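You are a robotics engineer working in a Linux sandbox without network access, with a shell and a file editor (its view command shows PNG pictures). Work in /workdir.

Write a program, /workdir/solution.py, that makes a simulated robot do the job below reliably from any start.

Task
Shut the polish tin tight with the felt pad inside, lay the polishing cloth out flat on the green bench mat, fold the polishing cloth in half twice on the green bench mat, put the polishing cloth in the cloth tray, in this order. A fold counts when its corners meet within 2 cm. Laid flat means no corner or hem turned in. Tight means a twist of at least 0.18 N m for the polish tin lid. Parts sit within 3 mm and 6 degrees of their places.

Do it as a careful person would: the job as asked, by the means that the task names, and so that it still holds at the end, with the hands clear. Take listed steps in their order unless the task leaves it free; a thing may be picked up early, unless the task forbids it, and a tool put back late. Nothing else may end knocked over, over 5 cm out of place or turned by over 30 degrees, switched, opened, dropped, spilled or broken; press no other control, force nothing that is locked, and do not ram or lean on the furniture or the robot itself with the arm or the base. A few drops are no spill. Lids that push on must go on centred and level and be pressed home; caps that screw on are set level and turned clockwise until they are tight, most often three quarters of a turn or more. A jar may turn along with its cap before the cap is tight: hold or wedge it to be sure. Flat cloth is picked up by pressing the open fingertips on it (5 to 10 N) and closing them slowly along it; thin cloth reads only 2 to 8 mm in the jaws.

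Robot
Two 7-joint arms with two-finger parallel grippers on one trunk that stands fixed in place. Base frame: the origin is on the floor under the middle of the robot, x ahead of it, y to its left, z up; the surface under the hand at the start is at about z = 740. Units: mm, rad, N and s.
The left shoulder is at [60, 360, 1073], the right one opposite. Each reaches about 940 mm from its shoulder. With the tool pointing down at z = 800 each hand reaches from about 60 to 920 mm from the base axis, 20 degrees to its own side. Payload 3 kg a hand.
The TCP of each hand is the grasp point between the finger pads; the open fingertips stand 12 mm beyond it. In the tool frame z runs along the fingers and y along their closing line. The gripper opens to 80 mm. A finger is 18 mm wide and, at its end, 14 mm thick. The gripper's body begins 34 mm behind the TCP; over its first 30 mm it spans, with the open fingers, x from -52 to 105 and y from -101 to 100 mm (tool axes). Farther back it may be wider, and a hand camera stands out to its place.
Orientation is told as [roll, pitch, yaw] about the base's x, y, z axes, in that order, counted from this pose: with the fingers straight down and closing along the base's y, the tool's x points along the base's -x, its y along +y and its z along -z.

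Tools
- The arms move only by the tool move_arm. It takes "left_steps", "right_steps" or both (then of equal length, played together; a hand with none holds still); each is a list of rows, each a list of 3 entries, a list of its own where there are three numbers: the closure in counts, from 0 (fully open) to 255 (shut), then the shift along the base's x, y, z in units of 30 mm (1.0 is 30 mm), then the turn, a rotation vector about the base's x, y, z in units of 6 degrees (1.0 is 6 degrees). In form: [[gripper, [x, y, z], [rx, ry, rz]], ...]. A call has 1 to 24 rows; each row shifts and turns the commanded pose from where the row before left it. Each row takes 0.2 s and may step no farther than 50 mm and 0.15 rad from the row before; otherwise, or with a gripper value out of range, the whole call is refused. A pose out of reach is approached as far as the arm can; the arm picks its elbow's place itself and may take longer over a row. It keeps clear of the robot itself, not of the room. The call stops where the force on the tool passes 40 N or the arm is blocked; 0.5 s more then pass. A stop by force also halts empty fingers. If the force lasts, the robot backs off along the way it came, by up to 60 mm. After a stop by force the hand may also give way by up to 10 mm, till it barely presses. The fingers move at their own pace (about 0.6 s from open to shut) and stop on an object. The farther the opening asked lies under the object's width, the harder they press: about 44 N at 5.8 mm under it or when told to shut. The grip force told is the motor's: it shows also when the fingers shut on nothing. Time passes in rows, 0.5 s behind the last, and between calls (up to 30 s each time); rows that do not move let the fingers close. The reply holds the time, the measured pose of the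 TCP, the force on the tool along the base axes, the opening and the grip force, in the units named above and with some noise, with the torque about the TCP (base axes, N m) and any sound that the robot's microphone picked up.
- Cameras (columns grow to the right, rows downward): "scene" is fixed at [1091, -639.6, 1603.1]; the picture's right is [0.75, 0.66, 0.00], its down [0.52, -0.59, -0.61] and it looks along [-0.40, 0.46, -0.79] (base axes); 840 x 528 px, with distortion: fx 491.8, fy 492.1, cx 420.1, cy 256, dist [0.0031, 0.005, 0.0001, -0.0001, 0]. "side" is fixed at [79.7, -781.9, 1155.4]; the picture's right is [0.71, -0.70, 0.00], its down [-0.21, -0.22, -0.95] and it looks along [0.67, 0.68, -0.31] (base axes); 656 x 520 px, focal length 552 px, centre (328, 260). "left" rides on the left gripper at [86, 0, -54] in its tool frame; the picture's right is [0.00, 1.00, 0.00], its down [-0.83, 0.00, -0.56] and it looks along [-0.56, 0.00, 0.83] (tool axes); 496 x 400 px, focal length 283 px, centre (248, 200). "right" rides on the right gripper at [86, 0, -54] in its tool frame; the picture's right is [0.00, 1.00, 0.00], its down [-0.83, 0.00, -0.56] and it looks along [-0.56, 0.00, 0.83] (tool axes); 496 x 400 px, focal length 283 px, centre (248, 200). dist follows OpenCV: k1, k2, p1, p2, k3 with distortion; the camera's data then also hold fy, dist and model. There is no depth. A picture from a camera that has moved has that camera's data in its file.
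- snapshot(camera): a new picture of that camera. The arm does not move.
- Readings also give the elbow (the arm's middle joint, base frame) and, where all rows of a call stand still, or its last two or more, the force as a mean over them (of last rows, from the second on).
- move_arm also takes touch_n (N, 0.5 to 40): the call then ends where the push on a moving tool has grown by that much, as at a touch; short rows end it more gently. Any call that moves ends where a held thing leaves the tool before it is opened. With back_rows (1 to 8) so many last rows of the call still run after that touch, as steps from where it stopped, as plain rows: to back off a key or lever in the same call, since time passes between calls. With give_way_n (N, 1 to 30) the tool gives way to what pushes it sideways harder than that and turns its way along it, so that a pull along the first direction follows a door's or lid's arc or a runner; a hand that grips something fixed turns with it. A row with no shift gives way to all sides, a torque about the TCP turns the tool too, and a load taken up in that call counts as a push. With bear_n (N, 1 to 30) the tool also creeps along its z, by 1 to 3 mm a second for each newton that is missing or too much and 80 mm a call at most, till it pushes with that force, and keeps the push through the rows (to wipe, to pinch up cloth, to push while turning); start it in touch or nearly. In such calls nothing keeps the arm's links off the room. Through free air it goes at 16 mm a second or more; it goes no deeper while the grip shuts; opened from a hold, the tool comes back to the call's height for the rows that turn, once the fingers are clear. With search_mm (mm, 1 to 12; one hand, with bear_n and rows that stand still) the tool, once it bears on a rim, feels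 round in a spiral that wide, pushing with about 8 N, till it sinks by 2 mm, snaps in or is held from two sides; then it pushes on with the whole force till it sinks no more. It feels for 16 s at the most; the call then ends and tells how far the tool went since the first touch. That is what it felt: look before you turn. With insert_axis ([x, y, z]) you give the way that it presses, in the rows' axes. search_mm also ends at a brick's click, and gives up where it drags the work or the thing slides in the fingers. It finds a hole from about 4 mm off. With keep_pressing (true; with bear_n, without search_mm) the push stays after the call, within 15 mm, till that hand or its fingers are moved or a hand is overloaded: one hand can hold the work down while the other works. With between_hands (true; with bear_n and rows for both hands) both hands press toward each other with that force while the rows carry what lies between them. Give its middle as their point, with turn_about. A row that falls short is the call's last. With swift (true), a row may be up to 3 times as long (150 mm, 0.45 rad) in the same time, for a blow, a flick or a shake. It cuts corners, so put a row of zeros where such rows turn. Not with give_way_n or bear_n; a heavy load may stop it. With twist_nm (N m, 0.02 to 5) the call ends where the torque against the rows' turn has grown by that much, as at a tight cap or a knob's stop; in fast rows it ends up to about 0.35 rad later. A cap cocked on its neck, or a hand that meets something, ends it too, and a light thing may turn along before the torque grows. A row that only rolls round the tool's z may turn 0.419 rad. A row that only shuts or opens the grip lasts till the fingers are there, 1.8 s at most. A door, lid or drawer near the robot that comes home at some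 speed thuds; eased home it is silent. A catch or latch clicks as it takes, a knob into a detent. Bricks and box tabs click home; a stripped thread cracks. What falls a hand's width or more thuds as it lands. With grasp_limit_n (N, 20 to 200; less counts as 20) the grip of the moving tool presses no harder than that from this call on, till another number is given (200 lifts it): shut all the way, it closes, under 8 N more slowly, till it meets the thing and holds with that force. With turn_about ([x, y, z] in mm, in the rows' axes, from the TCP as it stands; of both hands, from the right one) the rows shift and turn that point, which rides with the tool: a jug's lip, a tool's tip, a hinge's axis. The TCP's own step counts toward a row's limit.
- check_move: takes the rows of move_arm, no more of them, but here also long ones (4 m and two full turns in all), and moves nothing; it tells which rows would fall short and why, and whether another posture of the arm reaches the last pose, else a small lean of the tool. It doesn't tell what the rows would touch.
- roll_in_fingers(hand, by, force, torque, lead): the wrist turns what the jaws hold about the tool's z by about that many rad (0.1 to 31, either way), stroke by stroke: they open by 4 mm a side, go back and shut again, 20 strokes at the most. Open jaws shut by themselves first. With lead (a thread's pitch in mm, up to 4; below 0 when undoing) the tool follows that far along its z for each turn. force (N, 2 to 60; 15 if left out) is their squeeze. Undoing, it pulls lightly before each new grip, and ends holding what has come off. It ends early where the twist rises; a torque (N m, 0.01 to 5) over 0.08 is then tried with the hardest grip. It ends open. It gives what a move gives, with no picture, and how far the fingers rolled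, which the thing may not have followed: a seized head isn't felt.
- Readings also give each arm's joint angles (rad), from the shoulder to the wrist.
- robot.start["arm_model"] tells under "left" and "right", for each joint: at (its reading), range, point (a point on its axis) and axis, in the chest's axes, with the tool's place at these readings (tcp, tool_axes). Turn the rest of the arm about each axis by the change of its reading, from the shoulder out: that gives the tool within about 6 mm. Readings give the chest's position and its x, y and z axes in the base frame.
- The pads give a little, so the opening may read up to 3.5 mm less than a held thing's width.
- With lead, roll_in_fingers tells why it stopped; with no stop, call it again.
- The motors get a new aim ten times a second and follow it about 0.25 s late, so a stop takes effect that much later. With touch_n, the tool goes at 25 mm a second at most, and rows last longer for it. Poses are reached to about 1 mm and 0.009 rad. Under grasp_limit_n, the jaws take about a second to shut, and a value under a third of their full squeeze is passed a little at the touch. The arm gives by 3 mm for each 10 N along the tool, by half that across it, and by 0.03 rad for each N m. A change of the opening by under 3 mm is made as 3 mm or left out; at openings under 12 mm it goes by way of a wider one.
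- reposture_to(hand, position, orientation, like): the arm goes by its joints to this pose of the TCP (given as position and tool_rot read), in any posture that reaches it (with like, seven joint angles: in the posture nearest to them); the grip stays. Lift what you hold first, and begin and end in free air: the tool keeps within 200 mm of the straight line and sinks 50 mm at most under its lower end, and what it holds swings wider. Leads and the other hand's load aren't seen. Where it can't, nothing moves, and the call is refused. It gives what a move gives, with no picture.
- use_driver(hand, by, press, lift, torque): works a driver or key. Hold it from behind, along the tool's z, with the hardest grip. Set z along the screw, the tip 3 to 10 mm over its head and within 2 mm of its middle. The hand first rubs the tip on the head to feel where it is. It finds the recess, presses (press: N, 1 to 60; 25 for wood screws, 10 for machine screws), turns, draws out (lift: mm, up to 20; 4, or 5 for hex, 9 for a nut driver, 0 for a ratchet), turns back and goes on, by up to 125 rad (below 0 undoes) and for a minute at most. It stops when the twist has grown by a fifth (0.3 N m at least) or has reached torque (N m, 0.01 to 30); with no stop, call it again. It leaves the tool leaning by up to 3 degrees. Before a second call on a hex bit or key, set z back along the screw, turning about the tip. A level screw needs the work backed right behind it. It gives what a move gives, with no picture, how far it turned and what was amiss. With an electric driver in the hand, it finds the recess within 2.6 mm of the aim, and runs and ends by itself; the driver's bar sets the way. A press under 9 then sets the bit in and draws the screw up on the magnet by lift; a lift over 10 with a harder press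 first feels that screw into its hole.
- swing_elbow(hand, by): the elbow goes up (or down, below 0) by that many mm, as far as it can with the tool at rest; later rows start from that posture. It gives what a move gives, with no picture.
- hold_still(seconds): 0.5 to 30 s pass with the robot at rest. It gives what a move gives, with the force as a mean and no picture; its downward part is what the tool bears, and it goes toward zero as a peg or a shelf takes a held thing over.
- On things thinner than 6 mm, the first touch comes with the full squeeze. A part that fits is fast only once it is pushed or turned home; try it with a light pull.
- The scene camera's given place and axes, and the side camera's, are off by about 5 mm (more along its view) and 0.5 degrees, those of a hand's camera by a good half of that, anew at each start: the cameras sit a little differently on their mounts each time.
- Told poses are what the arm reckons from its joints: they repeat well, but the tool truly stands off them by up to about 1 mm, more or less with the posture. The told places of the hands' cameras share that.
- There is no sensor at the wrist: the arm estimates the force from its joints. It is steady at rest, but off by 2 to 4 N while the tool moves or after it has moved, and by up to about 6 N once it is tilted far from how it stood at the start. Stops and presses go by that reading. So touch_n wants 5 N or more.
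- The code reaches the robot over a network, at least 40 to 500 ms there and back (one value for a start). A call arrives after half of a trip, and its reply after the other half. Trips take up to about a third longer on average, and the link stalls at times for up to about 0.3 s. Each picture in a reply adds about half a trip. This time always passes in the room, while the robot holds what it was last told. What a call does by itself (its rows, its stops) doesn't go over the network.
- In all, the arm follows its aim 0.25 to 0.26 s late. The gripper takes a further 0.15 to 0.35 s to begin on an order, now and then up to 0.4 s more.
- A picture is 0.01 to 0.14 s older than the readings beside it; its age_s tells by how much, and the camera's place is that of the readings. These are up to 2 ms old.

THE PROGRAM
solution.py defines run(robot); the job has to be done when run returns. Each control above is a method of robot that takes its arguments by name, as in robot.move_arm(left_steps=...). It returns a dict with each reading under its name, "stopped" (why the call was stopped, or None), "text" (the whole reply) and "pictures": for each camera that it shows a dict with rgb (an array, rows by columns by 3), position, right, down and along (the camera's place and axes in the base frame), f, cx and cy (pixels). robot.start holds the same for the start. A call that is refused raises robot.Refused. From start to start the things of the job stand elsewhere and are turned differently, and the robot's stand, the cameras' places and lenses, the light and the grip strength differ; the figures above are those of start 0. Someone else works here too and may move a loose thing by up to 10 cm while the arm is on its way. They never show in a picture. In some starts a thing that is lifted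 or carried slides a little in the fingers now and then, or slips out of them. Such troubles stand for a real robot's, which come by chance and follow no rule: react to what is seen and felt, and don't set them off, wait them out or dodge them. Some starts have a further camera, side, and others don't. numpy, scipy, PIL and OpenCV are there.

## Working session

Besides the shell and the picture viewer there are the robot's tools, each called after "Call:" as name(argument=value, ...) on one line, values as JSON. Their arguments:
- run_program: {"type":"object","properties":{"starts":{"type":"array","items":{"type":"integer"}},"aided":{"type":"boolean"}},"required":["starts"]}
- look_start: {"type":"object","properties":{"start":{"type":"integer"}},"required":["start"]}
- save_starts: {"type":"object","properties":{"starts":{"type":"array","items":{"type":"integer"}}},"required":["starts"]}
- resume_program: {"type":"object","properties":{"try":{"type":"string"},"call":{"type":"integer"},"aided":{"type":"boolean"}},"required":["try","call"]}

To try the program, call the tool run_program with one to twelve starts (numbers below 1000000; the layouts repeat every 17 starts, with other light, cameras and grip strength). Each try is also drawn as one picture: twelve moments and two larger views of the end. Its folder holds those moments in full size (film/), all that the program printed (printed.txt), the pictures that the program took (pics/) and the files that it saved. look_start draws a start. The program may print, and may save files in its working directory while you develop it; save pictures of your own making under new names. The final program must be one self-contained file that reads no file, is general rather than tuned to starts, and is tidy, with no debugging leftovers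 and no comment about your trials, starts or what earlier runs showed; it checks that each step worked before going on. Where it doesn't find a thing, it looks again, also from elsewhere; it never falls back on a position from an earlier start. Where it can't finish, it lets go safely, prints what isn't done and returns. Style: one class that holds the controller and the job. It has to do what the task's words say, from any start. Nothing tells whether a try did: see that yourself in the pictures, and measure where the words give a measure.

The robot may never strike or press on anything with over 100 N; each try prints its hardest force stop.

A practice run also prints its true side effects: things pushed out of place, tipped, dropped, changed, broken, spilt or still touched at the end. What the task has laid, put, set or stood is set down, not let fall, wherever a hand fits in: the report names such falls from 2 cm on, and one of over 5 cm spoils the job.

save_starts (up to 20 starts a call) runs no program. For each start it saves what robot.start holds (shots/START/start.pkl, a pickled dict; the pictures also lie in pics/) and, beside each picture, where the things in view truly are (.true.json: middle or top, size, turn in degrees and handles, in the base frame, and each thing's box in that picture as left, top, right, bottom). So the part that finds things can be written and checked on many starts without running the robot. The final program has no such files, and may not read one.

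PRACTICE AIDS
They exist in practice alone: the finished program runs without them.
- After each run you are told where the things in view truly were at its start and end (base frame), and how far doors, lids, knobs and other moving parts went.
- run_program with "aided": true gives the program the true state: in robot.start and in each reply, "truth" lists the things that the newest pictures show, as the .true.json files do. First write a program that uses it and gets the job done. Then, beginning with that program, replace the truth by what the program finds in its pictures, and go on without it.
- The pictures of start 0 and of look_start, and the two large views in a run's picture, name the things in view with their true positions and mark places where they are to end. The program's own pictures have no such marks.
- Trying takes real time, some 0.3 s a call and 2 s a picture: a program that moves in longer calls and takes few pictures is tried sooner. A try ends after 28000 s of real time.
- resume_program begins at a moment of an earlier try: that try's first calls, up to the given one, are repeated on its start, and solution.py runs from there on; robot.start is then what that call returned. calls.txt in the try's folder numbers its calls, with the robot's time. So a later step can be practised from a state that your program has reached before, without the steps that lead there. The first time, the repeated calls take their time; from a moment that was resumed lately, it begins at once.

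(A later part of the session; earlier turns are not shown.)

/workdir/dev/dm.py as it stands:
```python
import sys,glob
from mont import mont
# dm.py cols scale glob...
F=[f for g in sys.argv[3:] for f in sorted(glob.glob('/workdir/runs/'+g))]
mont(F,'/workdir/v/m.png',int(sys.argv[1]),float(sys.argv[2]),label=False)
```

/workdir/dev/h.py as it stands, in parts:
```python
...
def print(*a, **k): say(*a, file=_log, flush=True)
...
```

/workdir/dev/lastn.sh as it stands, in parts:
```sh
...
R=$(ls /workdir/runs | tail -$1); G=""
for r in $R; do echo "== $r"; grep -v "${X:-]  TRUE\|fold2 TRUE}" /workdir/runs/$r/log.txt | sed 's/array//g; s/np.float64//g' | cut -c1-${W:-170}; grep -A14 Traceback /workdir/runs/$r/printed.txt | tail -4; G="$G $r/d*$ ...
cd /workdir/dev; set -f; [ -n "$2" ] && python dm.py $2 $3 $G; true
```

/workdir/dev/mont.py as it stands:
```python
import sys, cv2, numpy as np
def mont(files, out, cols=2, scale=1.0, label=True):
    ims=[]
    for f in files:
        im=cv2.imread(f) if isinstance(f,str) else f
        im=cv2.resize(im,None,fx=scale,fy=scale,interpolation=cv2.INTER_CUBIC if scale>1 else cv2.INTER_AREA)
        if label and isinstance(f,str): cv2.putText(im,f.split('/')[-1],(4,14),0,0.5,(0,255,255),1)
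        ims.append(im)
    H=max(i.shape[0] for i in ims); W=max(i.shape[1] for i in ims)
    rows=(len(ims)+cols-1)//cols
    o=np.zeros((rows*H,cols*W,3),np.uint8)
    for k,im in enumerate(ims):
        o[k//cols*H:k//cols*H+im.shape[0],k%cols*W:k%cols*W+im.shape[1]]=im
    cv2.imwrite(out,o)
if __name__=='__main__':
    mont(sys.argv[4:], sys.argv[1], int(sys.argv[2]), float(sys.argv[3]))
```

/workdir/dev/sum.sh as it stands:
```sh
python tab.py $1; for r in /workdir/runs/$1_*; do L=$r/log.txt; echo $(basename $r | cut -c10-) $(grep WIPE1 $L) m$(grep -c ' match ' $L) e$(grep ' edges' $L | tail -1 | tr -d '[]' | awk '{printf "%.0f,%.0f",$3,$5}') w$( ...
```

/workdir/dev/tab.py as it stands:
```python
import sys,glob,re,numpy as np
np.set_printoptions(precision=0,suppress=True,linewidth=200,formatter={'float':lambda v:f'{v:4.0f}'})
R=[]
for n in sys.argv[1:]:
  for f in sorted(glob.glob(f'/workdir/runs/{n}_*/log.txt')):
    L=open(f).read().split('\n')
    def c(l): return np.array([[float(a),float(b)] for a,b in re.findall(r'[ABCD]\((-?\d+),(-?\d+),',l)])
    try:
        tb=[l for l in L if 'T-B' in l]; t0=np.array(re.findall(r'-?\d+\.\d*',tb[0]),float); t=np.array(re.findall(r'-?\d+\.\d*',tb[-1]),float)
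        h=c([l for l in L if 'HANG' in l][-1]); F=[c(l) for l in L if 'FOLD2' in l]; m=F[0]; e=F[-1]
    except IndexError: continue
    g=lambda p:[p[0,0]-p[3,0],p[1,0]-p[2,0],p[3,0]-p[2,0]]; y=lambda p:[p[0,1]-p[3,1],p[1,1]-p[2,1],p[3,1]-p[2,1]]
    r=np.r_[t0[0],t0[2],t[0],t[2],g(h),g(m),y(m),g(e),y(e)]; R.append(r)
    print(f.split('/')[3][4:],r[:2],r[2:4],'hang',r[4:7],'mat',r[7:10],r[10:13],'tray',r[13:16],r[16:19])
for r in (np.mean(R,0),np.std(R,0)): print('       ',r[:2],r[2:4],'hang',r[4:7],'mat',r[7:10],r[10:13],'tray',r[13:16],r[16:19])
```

Call:
run_program(starts=[1000,1001,1002,1003,1004,1005,1006,1007,1008,1009,1010,1011], aided=true)

```text
start 1000: the program ran to its end; ended at 654 s after 334 calls; force stops 23, the hardest at 40 N; side effects: none; picture: runs/178_start1000/film.png
truly, at the start (base frame, mm): polish tin middle [645.0, 238.0, 760.0], turned -65.0 degrees; felt pad middle [679.0, 353.0, 746.0], turned -54.0 degrees; polish tin lid middle [832.0, 255.0, 746.0], turned -79.0 degrees; polishing cloth middle [765.0, -29.0, 759.0], its own corners [[660.0, 30.0, 745.0], [696.0, -147.0, 745.0], [853.0, -96.0, 745.0], [822.0, 88.0, 745.0]], 33% lying open; green bench mat top [765.0, -50.0, 744.0], turned -90.0 degrees; cloth tray top [765.0, -415.0, 744.0], turned -90.0 degrees
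truly, at the end (base frame, mm): polish tin middle [645.0, 238.0, 760.0], turned -65.0 degrees; felt pad middle [679.0, 353.0, 746.0], turned -54.0 degrees; polish tin lid middle [832.0, 255.0, 746.0], turned -79.0 degrees; polishing cloth middle [752.0, -33.0, 746.0], its own corners [[588.0, 146.0, 745.0], [579.0, -196.0, 745.0], [887.0, -202.0, 745.0], [857.0, 132.0, 745.0]], 90% lying open; green bench mat top [765.0, -50.0, 744.0], turned -90.0 degrees; cloth tray top [765.0, -415.0, 744.0], turned -90.0 degrees; cloth tray middle [765.0, -415.0, 755.0], turned -90.0 degrees

start 1001: the program ran to its end; ended at 288 s after 145 calls; force stops 1, the hardest at 40 N; side effects: none; picture: runs/178_start1001/film.png
truly, at the start (base frame, mm): polish tin middle [726.0, 248.0, 760.0], turned -79.0 degrees; felt pad middle [793.0, 366.0, 746.0], turned -71.0 degrees; polish tin lid middle [855.0, 244.0, 746.0], turned -110.0 degrees; polishing cloth middle [765.0, -29.0, 759.0], its own corners [[660.0, 30.0, 745.0], [696.0, -147.0, 745.0], [853.0, -96.0, 745.0], [822.0, 88.0, 745.0]], 33% lying open; green bench mat top [765.0, -50.0, 744.0], turned -90.0 degrees; cloth tray top [765.0, -415.0, 744.0], turned -90.0 degrees
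truly, at the end (base frame, mm): polish tin middle [726.0, 248.0, 760.0], turned -79.0 degrees; felt pad middle [793.0, 366.0, 746.0], turned -71.0 degrees; polish tin lid middle [855.0, 244.0, 746.0], turned -110.0 degrees; polishing cloth middle [763.0, -418.0, 750.0], its own corners [[686.0, -343.0, 750.0], [679.0, -335.0, 746.0], [686.0, -330.0, 746.0], [703.0, -331.0, 749.0]], 26% lying open; green bench mat top [765.0, -50.0, 744.0], turned -90.0 degrees; cloth tray top [765.0, -415.0, 744.0], turned -90.0 degrees; cloth tray middle [765.0, -415.0, 755.0], turned -90.0 degrees

start 1002: the program ran to its end; ended at 276 s after 160 calls; force stops 1, the hardest at 40 N; side effects: none; picture: runs/178_start1002/film.png
truly, at the start (base frame, mm): polish tin middle [696.0, 284.0, 760.0], turned -88.0 degrees; felt pad middle [760.0, 358.0, 746.0], turned -83.0 degrees; polish tin lid middle [804.0, 241.0, 746.0], turned -113.0 degrees; polishing cloth middle [765.0, -29.0, 759.0], its own corners [[660.0, 30.0, 745.0], [696.0, -147.0, 745.0], [853.0, -96.0, 745.0], [822.0, 88.0, 745.0]], 33% lying open; green bench mat top [765.0, -50.0, 744.0], turned -90.0 degrees; cloth tray top [765.0, -415.0, 744.0], turned -90.0 degrees; cloth tray middle [765.0, -415.0, 755.0], turned -90.0 degrees
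truly, at the end (base frame, mm): polish tin middle [696.0, 284.0, 760.0], turned -88.0 degrees; felt pad middle [760.0, 358.0, 746.0], turned -83.0 degrees; polish tin lid middle [804.0, 241.0, 746.0], turned -113.0 degrees; polishing cloth middle [764.0, -416.0, 750.0], its own corners [[685.0, -331.0, 750.0], [696.0, -334.0, 745.0], [688.0, -333.0, 747.0], [676.0, -332.0, 749.0]], 27% lying open; green bench mat top [765.0, -50.0, 744.0], turned -90.0 degrees; cloth tray top [765.0, -415.0, 744.0], turned -90.0 degrees; cloth tray middle [765.0, -415.0, 755.0], turned -90.0 degrees

start 1003: the program ran to its end; ended at 274 s after 150 calls; force stops 0; side effects: none; picture: runs/178_start1003/film.png
truly, at the start (base frame, mm): polish tin middle [674.0, 251.0, 760.0], turned -78.0 degrees; felt pad middle [795.0, 379.0, 746.0], turned -65.0 degrees; polish tin lid middle [816.0, 240.0, 746.0], turned -101.0 degrees; polishing cloth middle [765.0, -29.0, 759.0], its own corners [[660.0, 30.0, 745.0], [696.0, -147.0, 745.0], [853.0, -96.0, 745.0], [822.0, 88.0, 745.0]], 33% lying open; green bench mat top [765.0, -50.0, 744.0], turned -90.0 degrees; cloth tray top [765.0, -415.0, 744.0], turned -90.0 degrees
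truly, at the end (base frame, mm): polish tin middle [674.0, 251.0, 760.0], turned -78.0 degrees; felt pad middle [795.0, 379.0, 746.0], turned -65.0 degrees; polish tin lid middle [816.0, 240.0, 746.0], turned -101.0 degrees; polishing cloth middle [765.0, -414.0, 749.0], its own corners [[675.0, -334.0, 749.0], [697.0, -332.0, 745.0], [690.0, -330.0, 746.0], [678.0, -333.0, 747.0]], 28% lying open; green bench mat top [765.0, -50.0, 744.0], turned -90.0 degrees; cloth tray top [765.0, -415.0, 744.0], turned -90.0 degrees; cloth tray middle [765.0, -415.0, 755.0], turned -90.0 degrees

start 1004: the program ran to its end; ended at 603 s after 317 calls; force stops 15, the hardest at 40 N; side effects: none; picture: runs/178_start1004/film.png
truly, at the start (base frame, mm): polish tin middle [687.0, 235.0, 760.0], turned -112.0 degrees; felt pad middle [807.0, 321.0, 746.0], turned -122.0 degrees; polish tin lid middle [805.0, 237.0, 746.0], turned -76.0 degrees; polishing cloth middle [765.0, -29.0, 759.0], its own corners [[660.0, 30.0, 745.0], [696.0, -147.0, 745.0], [853.0, -97.0, 745.0], [822.0, 87.0, 745.0]], 33% lying open; green bench mat top [765.0, -50.0, 744.0], turned -90.0 degrees; cloth tray top [765.0, -415.0, 744.0], turned -90.0 degrees; cloth tray middle [765.0, -415.0, 755.0], turned -90.0 degrees; scrap tray middle [735.0, 890.0, 757.0], turned -90.0 degrees
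truly, at the end (base frame, mm): polish tin middle [687.0, 235.0, 760.0], turned -112.0 degrees; felt pad middle [807.0, 321.0, 746.0], turned -122.0 degrees; polish tin lid middle [805.0, 237.0, 746.0], turned -76.0 degrees; polishing cloth middle [761.0, -28.0, 746.0], its own corners [[610.0, 160.0, 745.0], [578.0, -180.0, 745.0], [912.0, -201.0, 745.0], [874.0, 131.0, 745.0]], 93% lying open; green bench mat top [765.0, -50.0, 744.0], turned -90.0 degrees; cloth tray top [765.0, -415.0, 744.0], turned -90.0 degrees; cloth tray middle [765.0, -415.0, 755.0], turned -90.0 degrees

start 1005: the program ran to its end; ended at 287 s after 151 calls; force stops 1, the hardest at 40 N; side effects: none; picture: runs/178_start1005/film.png
truly, at the start (base frame, mm): polish tin middle [633.0, 241.0, 760.0], turned -107.0 degrees; felt pad middle [719.0, 248.0, 746.0], turned -114.0 degrees; polish tin lid middle [827.0, 230.0, 746.0], turned -102.0 degrees; polishing cloth middle [765.0, -29.0, 759.0], its own corners [[660.0, 30.0, 745.0], [696.0, -147.0, 745.0], [853.0, -96.0, 745.0], [822.0, 88.0, 745.0]], 33% lying open; green bench mat top [765.0, -50.0, 744.0], turned -90.0 degrees; cloth tray top [765.0, -415.0, 744.0], turned -90.0 degrees; cloth tray middle [765.0, -415.0, 755.0], turned -90.0 degrees
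truly, at the end (base frame, mm): polish tin middle [633.0, 241.0, 760.0], turned -107.0 degrees; felt pad middle [719.0, 248.0, 746.0], turned -114.0 degrees; polish tin lid middle [827.0, 230.0, 746.0], turned -102.0 degrees; polishing cloth middle [766.0, -426.0, 750.0], its own corners [[700.0, -354.0, 751.0], [688.0, -351.0, 745.0], [684.0, -332.0, 745.0], [690.0, -336.0, 747.0]], 28% lying open; green bench mat top [765.0, -50.0, 744.0], turned -90.0 degrees; cloth tray top [765.0, -415.0, 744.0], turned -90.0 degrees; cloth tray middle [765.0, -415.0, 755.0], turned -90.0 degrees

start 1006: the program ran to its end; ended at 233 s after 122 calls; force stops 0; side effects: none; picture: runs/178_start1006/film.png
truly, at the start (base frame, mm): polish tin middle [674.0, 214.0, 760.0], turned -89.0 degrees; felt pad middle [747.0, 285.0, 746.0], turned -83.0 degrees; polish tin lid middle [827.0, 219.0, 746.0], turned -91.0 degrees; polishing cloth middle [765.0, -29.0, 759.0], its own corners [[660.0, 30.0, 745.0], [696.0, -147.0, 745.0], [853.0, -96.0, 745.0], [822.0, 88.0, 745.0]], 33% lying open; green bench mat top [765.0, -50.0, 744.0], turned -90.0 degrees; cloth tray top [765.0, -415.0, 744.0], turned -90.0 degrees; cloth tray middle [765.0, -415.0, 755.0], turned -90.0 degrees
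truly, at the end (base frame, mm): polish tin middle [674.0, 214.0, 760.0], turned -89.0 degrees; felt pad middle [747.0, 285.0, 746.0], turned -83.0 degrees; polish tin lid middle [827.0, 219.0, 746.0], turned -91.0 degrees; polishing cloth middle [771.0, -409.0, 749.0], its own corners [[703.0, -311.0, 746.0], [707.0, -309.0, 746.0], [720.0, -310.0, 747.0], [723.0, -309.0, 749.0]], 27% lying open; green bench mat top [765.0, -50.0, 744.0], turned -90.0 degrees; cloth tray top [765.0, -415.0, 744.0], turned -90.0 degrees; cloth tray middle [765.0, -415.0, 755.0], turned -90.0 degrees

start 1007: the program ran to its end; ended at 332 s after 183 calls; force stops 0; side effects: none; picture: runs/178_start1007/film.png
truly, at the start (base frame, mm): polish tin middle [658.0, 248.0, 760.0], turned -102.0 degrees; felt pad middle [732.0, 352.0, 746.0], turned -63.0 degrees; polish tin lid middle [756.0, 230.0, 746.0], turned -118.0 degrees; polishing cloth middle [765.0, -29.0, 759.0], its own corners [[660.0, 30.0, 745.0], [696.0, -147.0, 745.0], [853.0, -96.0, 745.0], [822.0, 88.0, 745.0]], 33% lying open; green bench mat top [765.0, -50.0, 744.0], turned -90.0 degrees; cloth tray top [765.0, -415.0, 744.0], turned -90.0 degrees; cloth tray middle [765.0, -415.0, 755.0], turned -90.0 degrees
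truly, at the end (base frame, mm): polish tin middle [658.0, 248.0, 760.0], turned -102.0 degrees; felt pad middle [732.0, 352.0, 746.0], turned -63.0 degrees; polish tin lid middle [756.0, 230.0, 746.0], turned -118.0 degrees; polishing cloth middle [762.0, -419.0, 750.0], its own corners [[694.0, -327.0, 749.0], [668.0, -353.0, 746.0], [694.0, -331.0, 745.0], [689.0, -331.0, 747.0]], 26% lying open; green bench mat top [765.0, -50.0, 744.0], turned -90.0 degrees; cloth tray top [765.0, -415.0, 744.0], turned -90.0 degrees; cloth tray middle [765.0, -415.0, 755.0], turned -90.0 degrees

start 1008: the program ran to its end; ended at 296 s after 140 calls; force stops 0; side effects: none; picture: runs/178_start1008/film.png
truly, at the start (base frame, mm): polish tin middle [634.0, 258.0, 760.0], turned -80.0 degrees; felt pad middle [857.0, 350.0, 746.0], turned -60.0 degrees; polish tin lid middle [848.0, 232.0, 746.0], turned -92.0 degrees; polishing cloth middle [765.0, -29.0, 759.0], its own corners [[660.0, 30.0, 745.0], [696.0, -147.0, 745.0], [853.0, -96.0, 745.0], [822.0, 88.0, 745.0]], 33% lying open; green bench mat top [765.0, -50.0, 744.0], turned -90.0 degrees; cloth tray top [765.0, -415.0, 744.0], turned -90.0 degrees
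truly, at the end (base frame, mm): polish tin middle [634.0, 258.0, 760.0], turned -80.0 degrees; felt pad middle [857.0, 350.0, 746.0], turned -60.0 degrees; polish tin lid middle [848.0, 232.0, 746.0], turned -92.0 degrees; polishing cloth middle [761.0, -415.0, 749.0], its own corners [[680.0, -330.0, 750.0], [677.0, -332.0, 745.0], [684.0, -332.0, 747.0], [691.0, -330.0, 748.0]], 26% lying open; green bench mat top [765.0, -50.0, 744.0], turned -90.0 degrees; cloth tray top [765.0, -415.0, 744.0], turned -90.0 degrees; cloth tray middle [765.0, -415.0, 755.0], turned -90.0 degrees

start 1009: the program ran to its end; ended at 274 s after 138 calls; force stops 0; side effects: none; picture: runs/178_start1009/film.png
truly, at the start (base frame, mm): polish tin middle [665.0, 236.0, 760.0], turned -109.0 degrees; felt pad middle [769.0, 316.0, 746.0], turned -82.0 degrees; polish tin lid middle [804.0, 225.0, 746.0], turned -89.0 degrees; polishing cloth middle [765.0, -29.0, 759.0], its own corners [[660.0, 30.0, 745.0], [696.0, -147.0, 745.0], [853.0, -96.0, 745.0], [822.0, 88.0, 745.0]], 33% lying open; green bench mat top [765.0, -50.0, 744.0], turned -90.0 degrees; cloth tray top [765.0, -415.0, 744.0], turned -90.0 degrees; cloth tray middle [765.0, -415.0, 755.0], turned -90.0 degrees
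truly, at the end (base frame, mm): polish tin middle [665.0, 236.0, 760.0], turned -109.0 degrees; felt pad middle [769.0, 316.0, 746.0], turned -82.0 degrees; polish tin lid middle [804.0, 225.0, 746.0], turned -89.0 degrees; polishing cloth middle [761.0, -415.0, 751.0], its own corners [[676.0, -331.0, 750.0], [680.0, -337.0, 746.0], [694.0, -331.0, 747.0], [690.0, -330.0, 748.0]], 25% lying open; green bench mat top [765.0, -50.0, 744.0], turned -90.0 degrees; cloth tray top [765.0, -415.0, 744.0], turned -90.0 degrees; cloth tray middle [765.0, -415.0, 755.0], turned -90.0 degrees

start 1010: the program ran to its end; ended at 333 s after 175 calls; force stops 1, the hardest at 40 N; side effects: none; picture: runs/178_start1010/film.png
truly, at the start (base frame, mm): polish tin middle [677.0, 254.0, 760.0], turned -60.0 degrees; felt pad middle [742.0, 377.0, 746.0], turned -62.0 degrees; polish tin lid middle [825.0, 229.0, 746.0], turned -93.0 degrees; polishing cloth middle [765.0, -29.0, 759.0], its own corners [[660.0, 30.0, 745.0], [696.0, -147.0, 745.0], [853.0, -96.0, 745.0], [822.0, 88.0, 745.0]], 33% lying open; green bench mat top [765.0, -50.0, 744.0], turned -90.0 degrees; cloth tray top [765.0, -415.0, 744.0], turned -90.0 degrees
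truly, at the end (base frame, mm): polish tin middle [677.0, 254.0, 760.0], turned -60.0 degrees; felt pad middle [742.0, 377.0, 746.0], turned -62.0 degrees; polish tin lid middle [825.0, 229.0, 746.0], turned -93.0 degrees; polishing cloth middle [763.0, -414.0, 750.0], its own corners [[677.0, -345.0, 750.0], [676.0, -338.0, 746.0], [687.0, -329.0, 747.0], [686.0, -329.0, 748.0]], 25% lying open; green bench mat top [765.0, -50.0, 744.0], turned -90.0 degrees; cloth tray top [765.0, -415.0, 744.0], turned -90.0 degrees; cloth tray middle [765.0, -415.0, 755.0], turned -90.0 degrees

start 1011: the program ran to its end; ended at 286 s after 164 calls; force stops 1, the hardest at 40 N; side effects: none; picture: runs/178_start1011/film.png
truly, at the start (base frame, mm): polish tin middle [643.0, 227.0, 760.0], turned -96.0 degrees; felt pad middle [763.0, 354.0, 746.0], turned -60.0 degrees; polish tin lid middle [762.0, 238.0, 746.0], turned -73.0 degrees; polishing cloth middle [765.0, -29.0, 759.0], its own corners [[660.0, 30.0, 745.0], [696.0, -147.0, 745.0], [853.0, -96.0, 745.0], [822.0, 88.0, 745.0]], 33% lying open; green bench mat top [765.0, -50.0, 744.0], turned -90.0 degrees; cloth tray top [765.0, -415.0, 744.0], turned -90.0 degrees; cloth tray middle [765.0, -415.0, 755.0], turned -90.0 degrees
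truly, at the end (base frame, mm): polish tin middle [643.0, 227.0, 760.0], turned -96.0 degrees; felt pad middle [763.0, 354.0, 746.0], turned -60.0 degrees; polish tin lid middle [762.0, 238.0, 746.0], turned -73.0 degrees; polishing cloth middle [762.0, -413.0, 749.0], its own corners [[679.0, -335.0, 750.0], [676.0, -337.0, 746.0], [688.0, -327.0, 747.0], [686.0, -327.0, 748.0]], 26% lying open; green bench mat top [765.0, -50.0, 744.0], turned -90.0 degrees; cloth tray top [765.0, -415.0, 744.0], turned -90.0 degrees; cloth tray middle [765.0, -415.0, 755.0], turned -90.0 degrees
```

```bash
cd /workdir/dev; bash sum.sh 178; for f in ../runs/178_*/log.txt; do echo $f $(grep WIPE1 $f); grep -E 'T-B|match|edges' $f | sed 's/np.float64//g; s/\([0-9]\.[0-9]\)[0-9]*/\1/g' | tr '\n' ' ' | tr -s ' '; echo; done
```

```text
start1000 [  29   31] [  31   -0] hang [ -18  -12 -334] mat [  36   18   57] [   7    2  311] tray [  36   18   57] [   7    2  311]
start1001 [  -5   -4] [  -5   -5] hang [  -8    6   20] mat [  -9    2   14] [  -3   -9    0] tray [ -15   -6   17] [ -15   -6    2]
start1002 [  -5   -6] [  -2    3] hang [  20   20  -12] mat [   9   15  -10] [   8    3   -2] tray [   9    8  -12] [   2    0   -1]
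start1003 [  -4   -7] [   5    1] hang [   5   16  -10] mat [   2   14  -16] [   4   -1   -5] tray [  -3    7  -12] [  -1   -1   -5]
start1004 [  44   29] [  44    3] hang [ -16  -16 -339] mat [  46   18   54] [  -9   -1  321] tray [  46   18   54] [  -9   -1  321]
start1005 [  -3   -4] [   4    4] hang [  15   15   21] mat [  20   12    4] [  -6  -10    0] tray [  13    7    6] [ -16  -18   -3]
start1006 [  -6   -6] [  -6   -5] hang [ -13   -5    4] mat [ -16   -7    4] [  -2  -11    1] tray [ -20  -13    3] [  -5   -1    1]
start1007 [  28   31] [  29   -4] hang [   3   -6   -1] mat [   7  -13   -3] [   9  -25   -2] tray [   4  -23   -5] [   4  -26   -1]
start1008 [  -5   -7] [   3    2] hang [  -3    6    9] mat [ -10    0    5] [   2    2    4] tray [ -11   -7    7] [  -1   -1    3]
start1009 [  10   28] [ -13   -4] hang [ -11   -7   -1] mat [ -13  -11   -6] [   1   -8    3] tray [ -14  -13   -4] [  -3   -7    1]
start1010 [  -8   30] [  -9   -6] hang [ -10  -10   -7] mat [  -7  -10    0] [  -3   -8    3] tray [  -7  -10   -1] [ -17  -10    0]
start1011 [  -7   29] [  -5   -6] hang [  -8  -10   -4] mat [  -9   -9   -5] [  -2   -8    1] tray [  -6  -10   -2] [  -9  -11    0]
        [   6   12] [   6   -1] hang [  -4   -0  -54] mat [   5    2    8] [   0   -6   53] tray [   3   -2    9] [  -5   -7   52]
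        [  17   18] [  17    4] hang [  12   12  127] mat [  19   12   22] [   5    8  118] tray [  20   13   22] [   8    8  118]
1000 WIPE1 1 m3 e0,0 w 0.0 PULL [0 0 0 1] max 331.6 Stopped: the 23st 0slip
1001 WIPE1 0 m2 e15,18 w 7.2 PULL [5 6 0 3] max 15.6 25.2 24.5 raked 2.9 1st 0slip
1002 WIPE1 2 m2 e16,18 w 3.2 1.5 PULL [30 15 12 27] max 26.1 19.4 20.5 raked 2.0 1st 0slip
1003 WIPE1 2 m2 e20,22 w 2.9 1.7 PULL [25 18 16 20] max 30.0 21.6 22.4 raked 3.5 0st 0slip
1004 WIPE1 0 m4 e0,0 w 0.0 PULL [0 0 0 0] max 327.4 Stopped: the 15st 0slip
1005 WIPE1 2 m2 e20,24 w 4.3 2.5 PULL [19 19 17 20 ] max 26.0 27.9 raked 3.0 1st 0slip
1006 WIPE1 0 m2 e12,16 w 6.6 9.6 PULL [18 14 16 21] max 16.6 20.3 raked 3.9 0st 0slip
1007 WIPE1 1 m2 e18,0 w 2.1 2.3 PULL [18 14 15 18] max 37.3 36.7 36.9 raked 2.6 0st 0slip
1008 WIPE1 2 m2 e18,22 w 3.4 7.0 PULL [22 17 14 21] max 10.6 14.6 14.5 raked 4.2 0st 0slip
1009 WIPE1 1 m3 e18,22 w 3.6 2.2 PULL [20 16 14 24] max 20.6 18.3 18.2 raked 2.9 0st 0slip
1010 WIPE1 0 m3 e16,21 w 6.1 2.3 PULL [17 17 14 19] max 15.0 15.0 19.3 19.1 raked 0.0 raked 3.4 1st 0slip
1011 WIPE1 0 m3 e16,21 w 6.2 2.4 PULL [15 18 16 20] max 13.4 15.3 15.7 raked 4.4 1st 0slip
../runs/178_start1000/log.txt WIPE1 1
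 T-B [29.2 10.5] [31.1 11.1] match aside 13.0 short {'left': (-3.5), 'right': (35.0)} T-B [30. -1.8] [-1.8 8.9] match aside 8.0 short {'left': (-4.8), 'right': -0.0} T-B [30.6 -3.7] [-0.3 4.1] match aside 3.5 short {'left': (-5.5), 'right': (5.0)} edges [-5.8 0. -8.8 0. ] edges [-3.3 0. -8. 0. ] edges [5.8 0. 3.8 0. ] 
../runs/178_start1001/log.txt WIPE1 0
 T-B [-4.7 7.9] [-4.4 7. ] match aside 8.0 short {'left': (-4.5), 'right': -0.0} T-B [-4.7 1.6] [-5. 2.6] match aside 3.2 short {'left': -0.0, 'right': (-0.0)} edges [-13.4 15. -15. 17.5] 
../runs/178_start1002/log.txt WIPE1 2
 T-B [-5.3 6.7] [-6. 5.4] match aside 7.9 short {'left': -0.0, 'right': (-6.3)} T-B [-1.6 -1.6] [ 2.8 -2.2] match aside 0.0 short {'left': -0.0, 'right': (6.7)} edges [-12.2 15.8 -15. 18.5] 
../runs/178_start1003/log.txt WIPE1 2
 T-B [-4.4 7. ] [-6.9 5.1] match aside 6.2 short {'left': -0.0, 'right': (-5.9)} T-B [4.8 1.5] [ 1.3 -0.6] match aside 0.0 short {'left': (7.7), 'right': (5.0)} edges [-13.4 19.5 -15.8 22.5] 
../runs/178_start1004/log.txt WIPE1 0
 T-B [43.7 14.2] [28.6 12.4] match aside 12.5 short {'left': (-3.5), 'right': (33.7)} T-B [45.5 -1. ] [-2.8 11.7] match aside 9.7 short {'left': (-2.0), 'right': -0.0} T-B [44.5 -7.6] [0. 6.3] match aside 5.0 short {'left': -0.0, 'right': (5.5)} T-B [44.2 -9.8] [3.2 3.1] match aside 0.0 short {'left': -0.0, 'right': (8.5)} edges [-12.1 0. -15.5 0. ] edges [-4. 0. -7.7 0. ] edges [4.6 0. 0.8 0. ] 
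../runs/178_start1005/log.txt WIPE1 2
 T-B [-2.8 5.4] [-4.1 6. ] match aside 6.9 short {'left': (-0.0), 'right': -0.0} T-B [ 4.4 -0.7] [ 4.4 -0.7] match aside 0.0 short {'left': (8.2), 'right': (8.0)} edges [-14.7 20.2 -16.6 23.8] 
../runs/178_start1006/log.txt WIPE1 0
 T-B [-5.9 8.6] [-5.6 7.6] match aside 8.2 short {'left': -0.0, 'right': -0.0} T-B [-6. 2.3] [-4.7 1.6] match aside 0.0 short {'left': -0.0, 'right': (-3.9)} edges [ -7.9 12.5 -10.3 15.8] 
../runs/178_start1007/log.txt WIPE1 1
 T-B [28.5 9.3] [31.4 10.2] match aside 11.7 short {'left': (-2.7), 'right': (34.0)} T-B [29.1 -2.1] [-3.5 1. ] match aside 0.0 short {'left': -0.0, 'right': (-5.3)} edges [ -9.6 20.5 -13.3 0. ] edges [ -7.7 0. -10.9 0. ] edges [ 2.4 18. -0.9 0. ] 
../runs/178_start1008/log.txt WIPE1 2
 T-B [-5. 5.7] [-7.2 6.1] match aside 7.0 short {'left': (-0.0), 'right': (-8.9)} T-B [2.9 0.9] [1.9 0.6] match aside 0.0 short {'left': (7.0), 'right': (5.5)} edges [-14.2 18.2 -16.7 22. ] 
../runs/178_start1009/log.txt WIPE1 1
 T-B [9.5 6.3] [27.5 2.6] match aside 4.4 short {'left': -0.0, 'right': (30.7)} T-B [8.9 1.8] [-4.4 3.8] match aside 3.5 short {'left': (15.0), 'right': -0.0} T-B [-12.6 0.1] [-3.5 1. ] match aside 0.0 short {'left': -0.0, 'right': -0.0} edges [-10.7 18.5 -12.5 21.8] 
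../runs/178_start1010/log.txt WIPE1 0
 T-B [-8.3 -6.9] [30. -8.1] match aside -5.7 short {'left': (-2.5), 'right': (32.2)} T-B [-6.3 0. ] [-6.6 4.2] match aside 4.2 short {'left': (-0.3), 'right': (-0.7)} T-B [-8.6 -2.8] [-6. 2.3] match aside 0.0 short {'left': -0.0, 'right': (-3.5)} edges [-6.9 16.5 -8. 21.2] 
../runs/178_start1011/log.txt WIPE1 0
 T-B [-7.3 -9.7] [ 28.7 -10.7] match aside -8.7 short {'left': -0.0, 'right': (29.5)} T-B [-5.4 0.4] [-5. 2.6] match aside 4.0 short {'left': (-0.3), 'right': -0.0} T-B [-5.4 -2.8] [-5.7 1.3] match aside 0.0 short {'left': -0.0, 'right': (-6.8)} edges [-5.7 16.2 -8.4 20.8] 
```

```bash
cd /workdir/dev; cat > stg.py <<'E'
import sys,glob,re,numpy as np
np.set_printoptions(precision=1,suppress=True,linewidth=220)
num=lambda l:np.array(re.findall(r'-?\d+\.?\d*',l),float)
R=[];W=[]
for n in sys.argv[1:]:
  for f in sorted(glob.glob(f'/workdir/runs/{n}_*/log.txt')):
    L=open(f).read().split('\n')
    try:
        st=[num([l for l in L if 'stage '+k in l][0 if k=='before' else -1]) for k in ('before','squeezed','arrived','released')]
        P=num([l for l in L if ' TRUE (' in l][-1].split('TRUE')[1])[:12].reshape(4,3)[:,:2]
        w=num([l for l in L if 'raked' in l][-1])[0]
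    except IndexError: continue
    st.append(np.r_[P[0]-P[3],P[1]-P[2],P[3]-P[2]])
    if np.abs(st[0]).max()>30: continue
    R.append(st); W.append(w)
R=np.array(R); W=np.array(W); print(len(R),'ADx ADy BCx BCy DCx DCy')
print('before',R[:,0].mean(0),R[:,0].std(0))
for i,k in enumerate(('squeezed','arrived','released','centred')): d=R[:,i+1]-R[:,i]; print(k,d.mean(0),d.std(0))
print('end',R[:,-1].mean(0),R[:,-1].std(0))
d=R[:,-1]-R[:,0]
for nm,m in (('thin',W<3.2),('thick',W>=3.2)): print(nm,m.sum(),d[m].mean(0),d[m].std(0))
E
python stg.py 168 169 170 172 178; python stg.py 172 178; for n in 136 137 145 167 168 169 170 172; do echo $n $(for f in ../runs/${n}_*/log.txt; do grep -m1 'T-B' $f | sed 's/T-B//; s/[][]//g' | awk '{printf "%.0f/%.0f ",$1,$3}'; done); done; python dm.py 6 0.7 "178_start100[047]/d*_folded.png" "178_start101[01]/d*_folded.png"
```

```text
22 ADx ADy BCx BCy DCx DCy
before [-5.2  0.9 -4.5 -5.6 -2.   0.2] [8.6 3.4 8.3 5.1 7.1 2.2]
squeezed [-1.  -1.9 -0.9  0.5  0.4 -0.5] [1.3 1.5 0.8 0.8 1.2 1.1]
arrived [-3.  -2.5 -4.9  2.1  1.9 -0.5] [3.3 2.5 3.  3.8 3.2 2.4]
released [ 0.2 -0.  -0.   0.2  0.   0.3] [0.8 0.6 0.5 0.6 0.4 0.5]
centred [ 0.5 -1.6  1.  -2.   0.1 -0.3] [1.2 1.8 1.4 2.5 0.6 1.2]
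end [-8.5 -5.1 -9.3 -5.   0.4 -0.8] [7.8 5.4 7.5 5.9 7.9 2.2]
thin 10 [-4.7 -5.7 -5.6 -0.1  1.6 -0.5] [2.9 2.1 2.7 3.  3.1 1.6]
thick 12 [-2.  -6.3 -4.2  1.3  3.2 -1.5] [3.  3.3 2.3 4.  3.8 2.4]
22 ADx ADy BCx BCy DCx DCy
before [-5.2  0.9 -4.5 -5.6 -2.   0.2] [8.6 3.4 8.3 5.1 7.1 2.2]
squeezed [-1.  -1.9 -0.9  0.5  0.4 -0.5] [1.3 1.5 0.8 0.8 1.2 1.1]
arrived [-3.  -2.5 -4.9  2.1  1.9 -0.5] [3.3 2.5 3.  3.8 3.2 2.4]
released [ 0.2 -0.  -0.   0.2  0.   0.3] [0.8 0.6 0.5 0.6 0.4 0.5]
centred [ 0.5 -1.6  1.  -2.   0.1 -0.3] [1.2 1.8 1.4 2.5 0.6 1.2]
end [-8.5 -5.1 -9.3 -5.   0.4 -0.8] [7.8 5.4 7.5 5.9 7.9 2.2]
thin 10 [-4.7 -5.7 -5.6 -0.1  1.6 -0.5] [2.9 2.1 2.7 3.  3.1 1.6]
thick 12 [-2.  -6.3 -4.2  1.3  3.2 -1.5] [3.  3.3 2.3 4.  3.8 2.4]
136 -4/-4 -6/-7 -5/-7 -3/-5 -3/-6 -2/-44 -4/-7 -3/-4 -5/-4 -4/-6 -6/-5 -2/-6
137 -5/-8 -4/-8 -5/-6 -5/-9 -6/-4 -5/-7 -4/-3 -4/-5 -4/-4 -5/-4 -4/-5 -5/-8
145 -5/-5 -5/-6 6/-4 -4/-7 -4/-5 -4/-7 -5/-7 -4/-6 -4/-9 -4/-5 -4/-5 -5/-9
167 -5/-6 -3/-7 -5/-6 -6/-3 -6/-8 -4/-6 -5/-9 -6/-6 -5/-5 -4/-8 -4/-8 -4/-6
168 -4/-4 -5/-7 -5/-8 28/-8 -8/-7 -5/-6 -5/-5 -3/-6 -4/-5 -4/-7 -6/-8 -5/-7
169 -5/-2 -3/-2 -2/-5 -4/-4 -2/0 -1/2 2/2 -5/-2 -2/-0 -3/-1 1/-2 -5/-3
170 -4/-9 -5/-8 -3/-18 8/-8 -3/-8 -4/-6 -0/-6 -5/-7 -3/-5 -8/-4 -4/-4 -7/-5
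172 -5/-3 -2/-4 -6/-5 -4/-4 -5/-7 -5/-5 -3/-8 -2/-4 -6/-4 -4/-5 -6/-7 -6/-6
```

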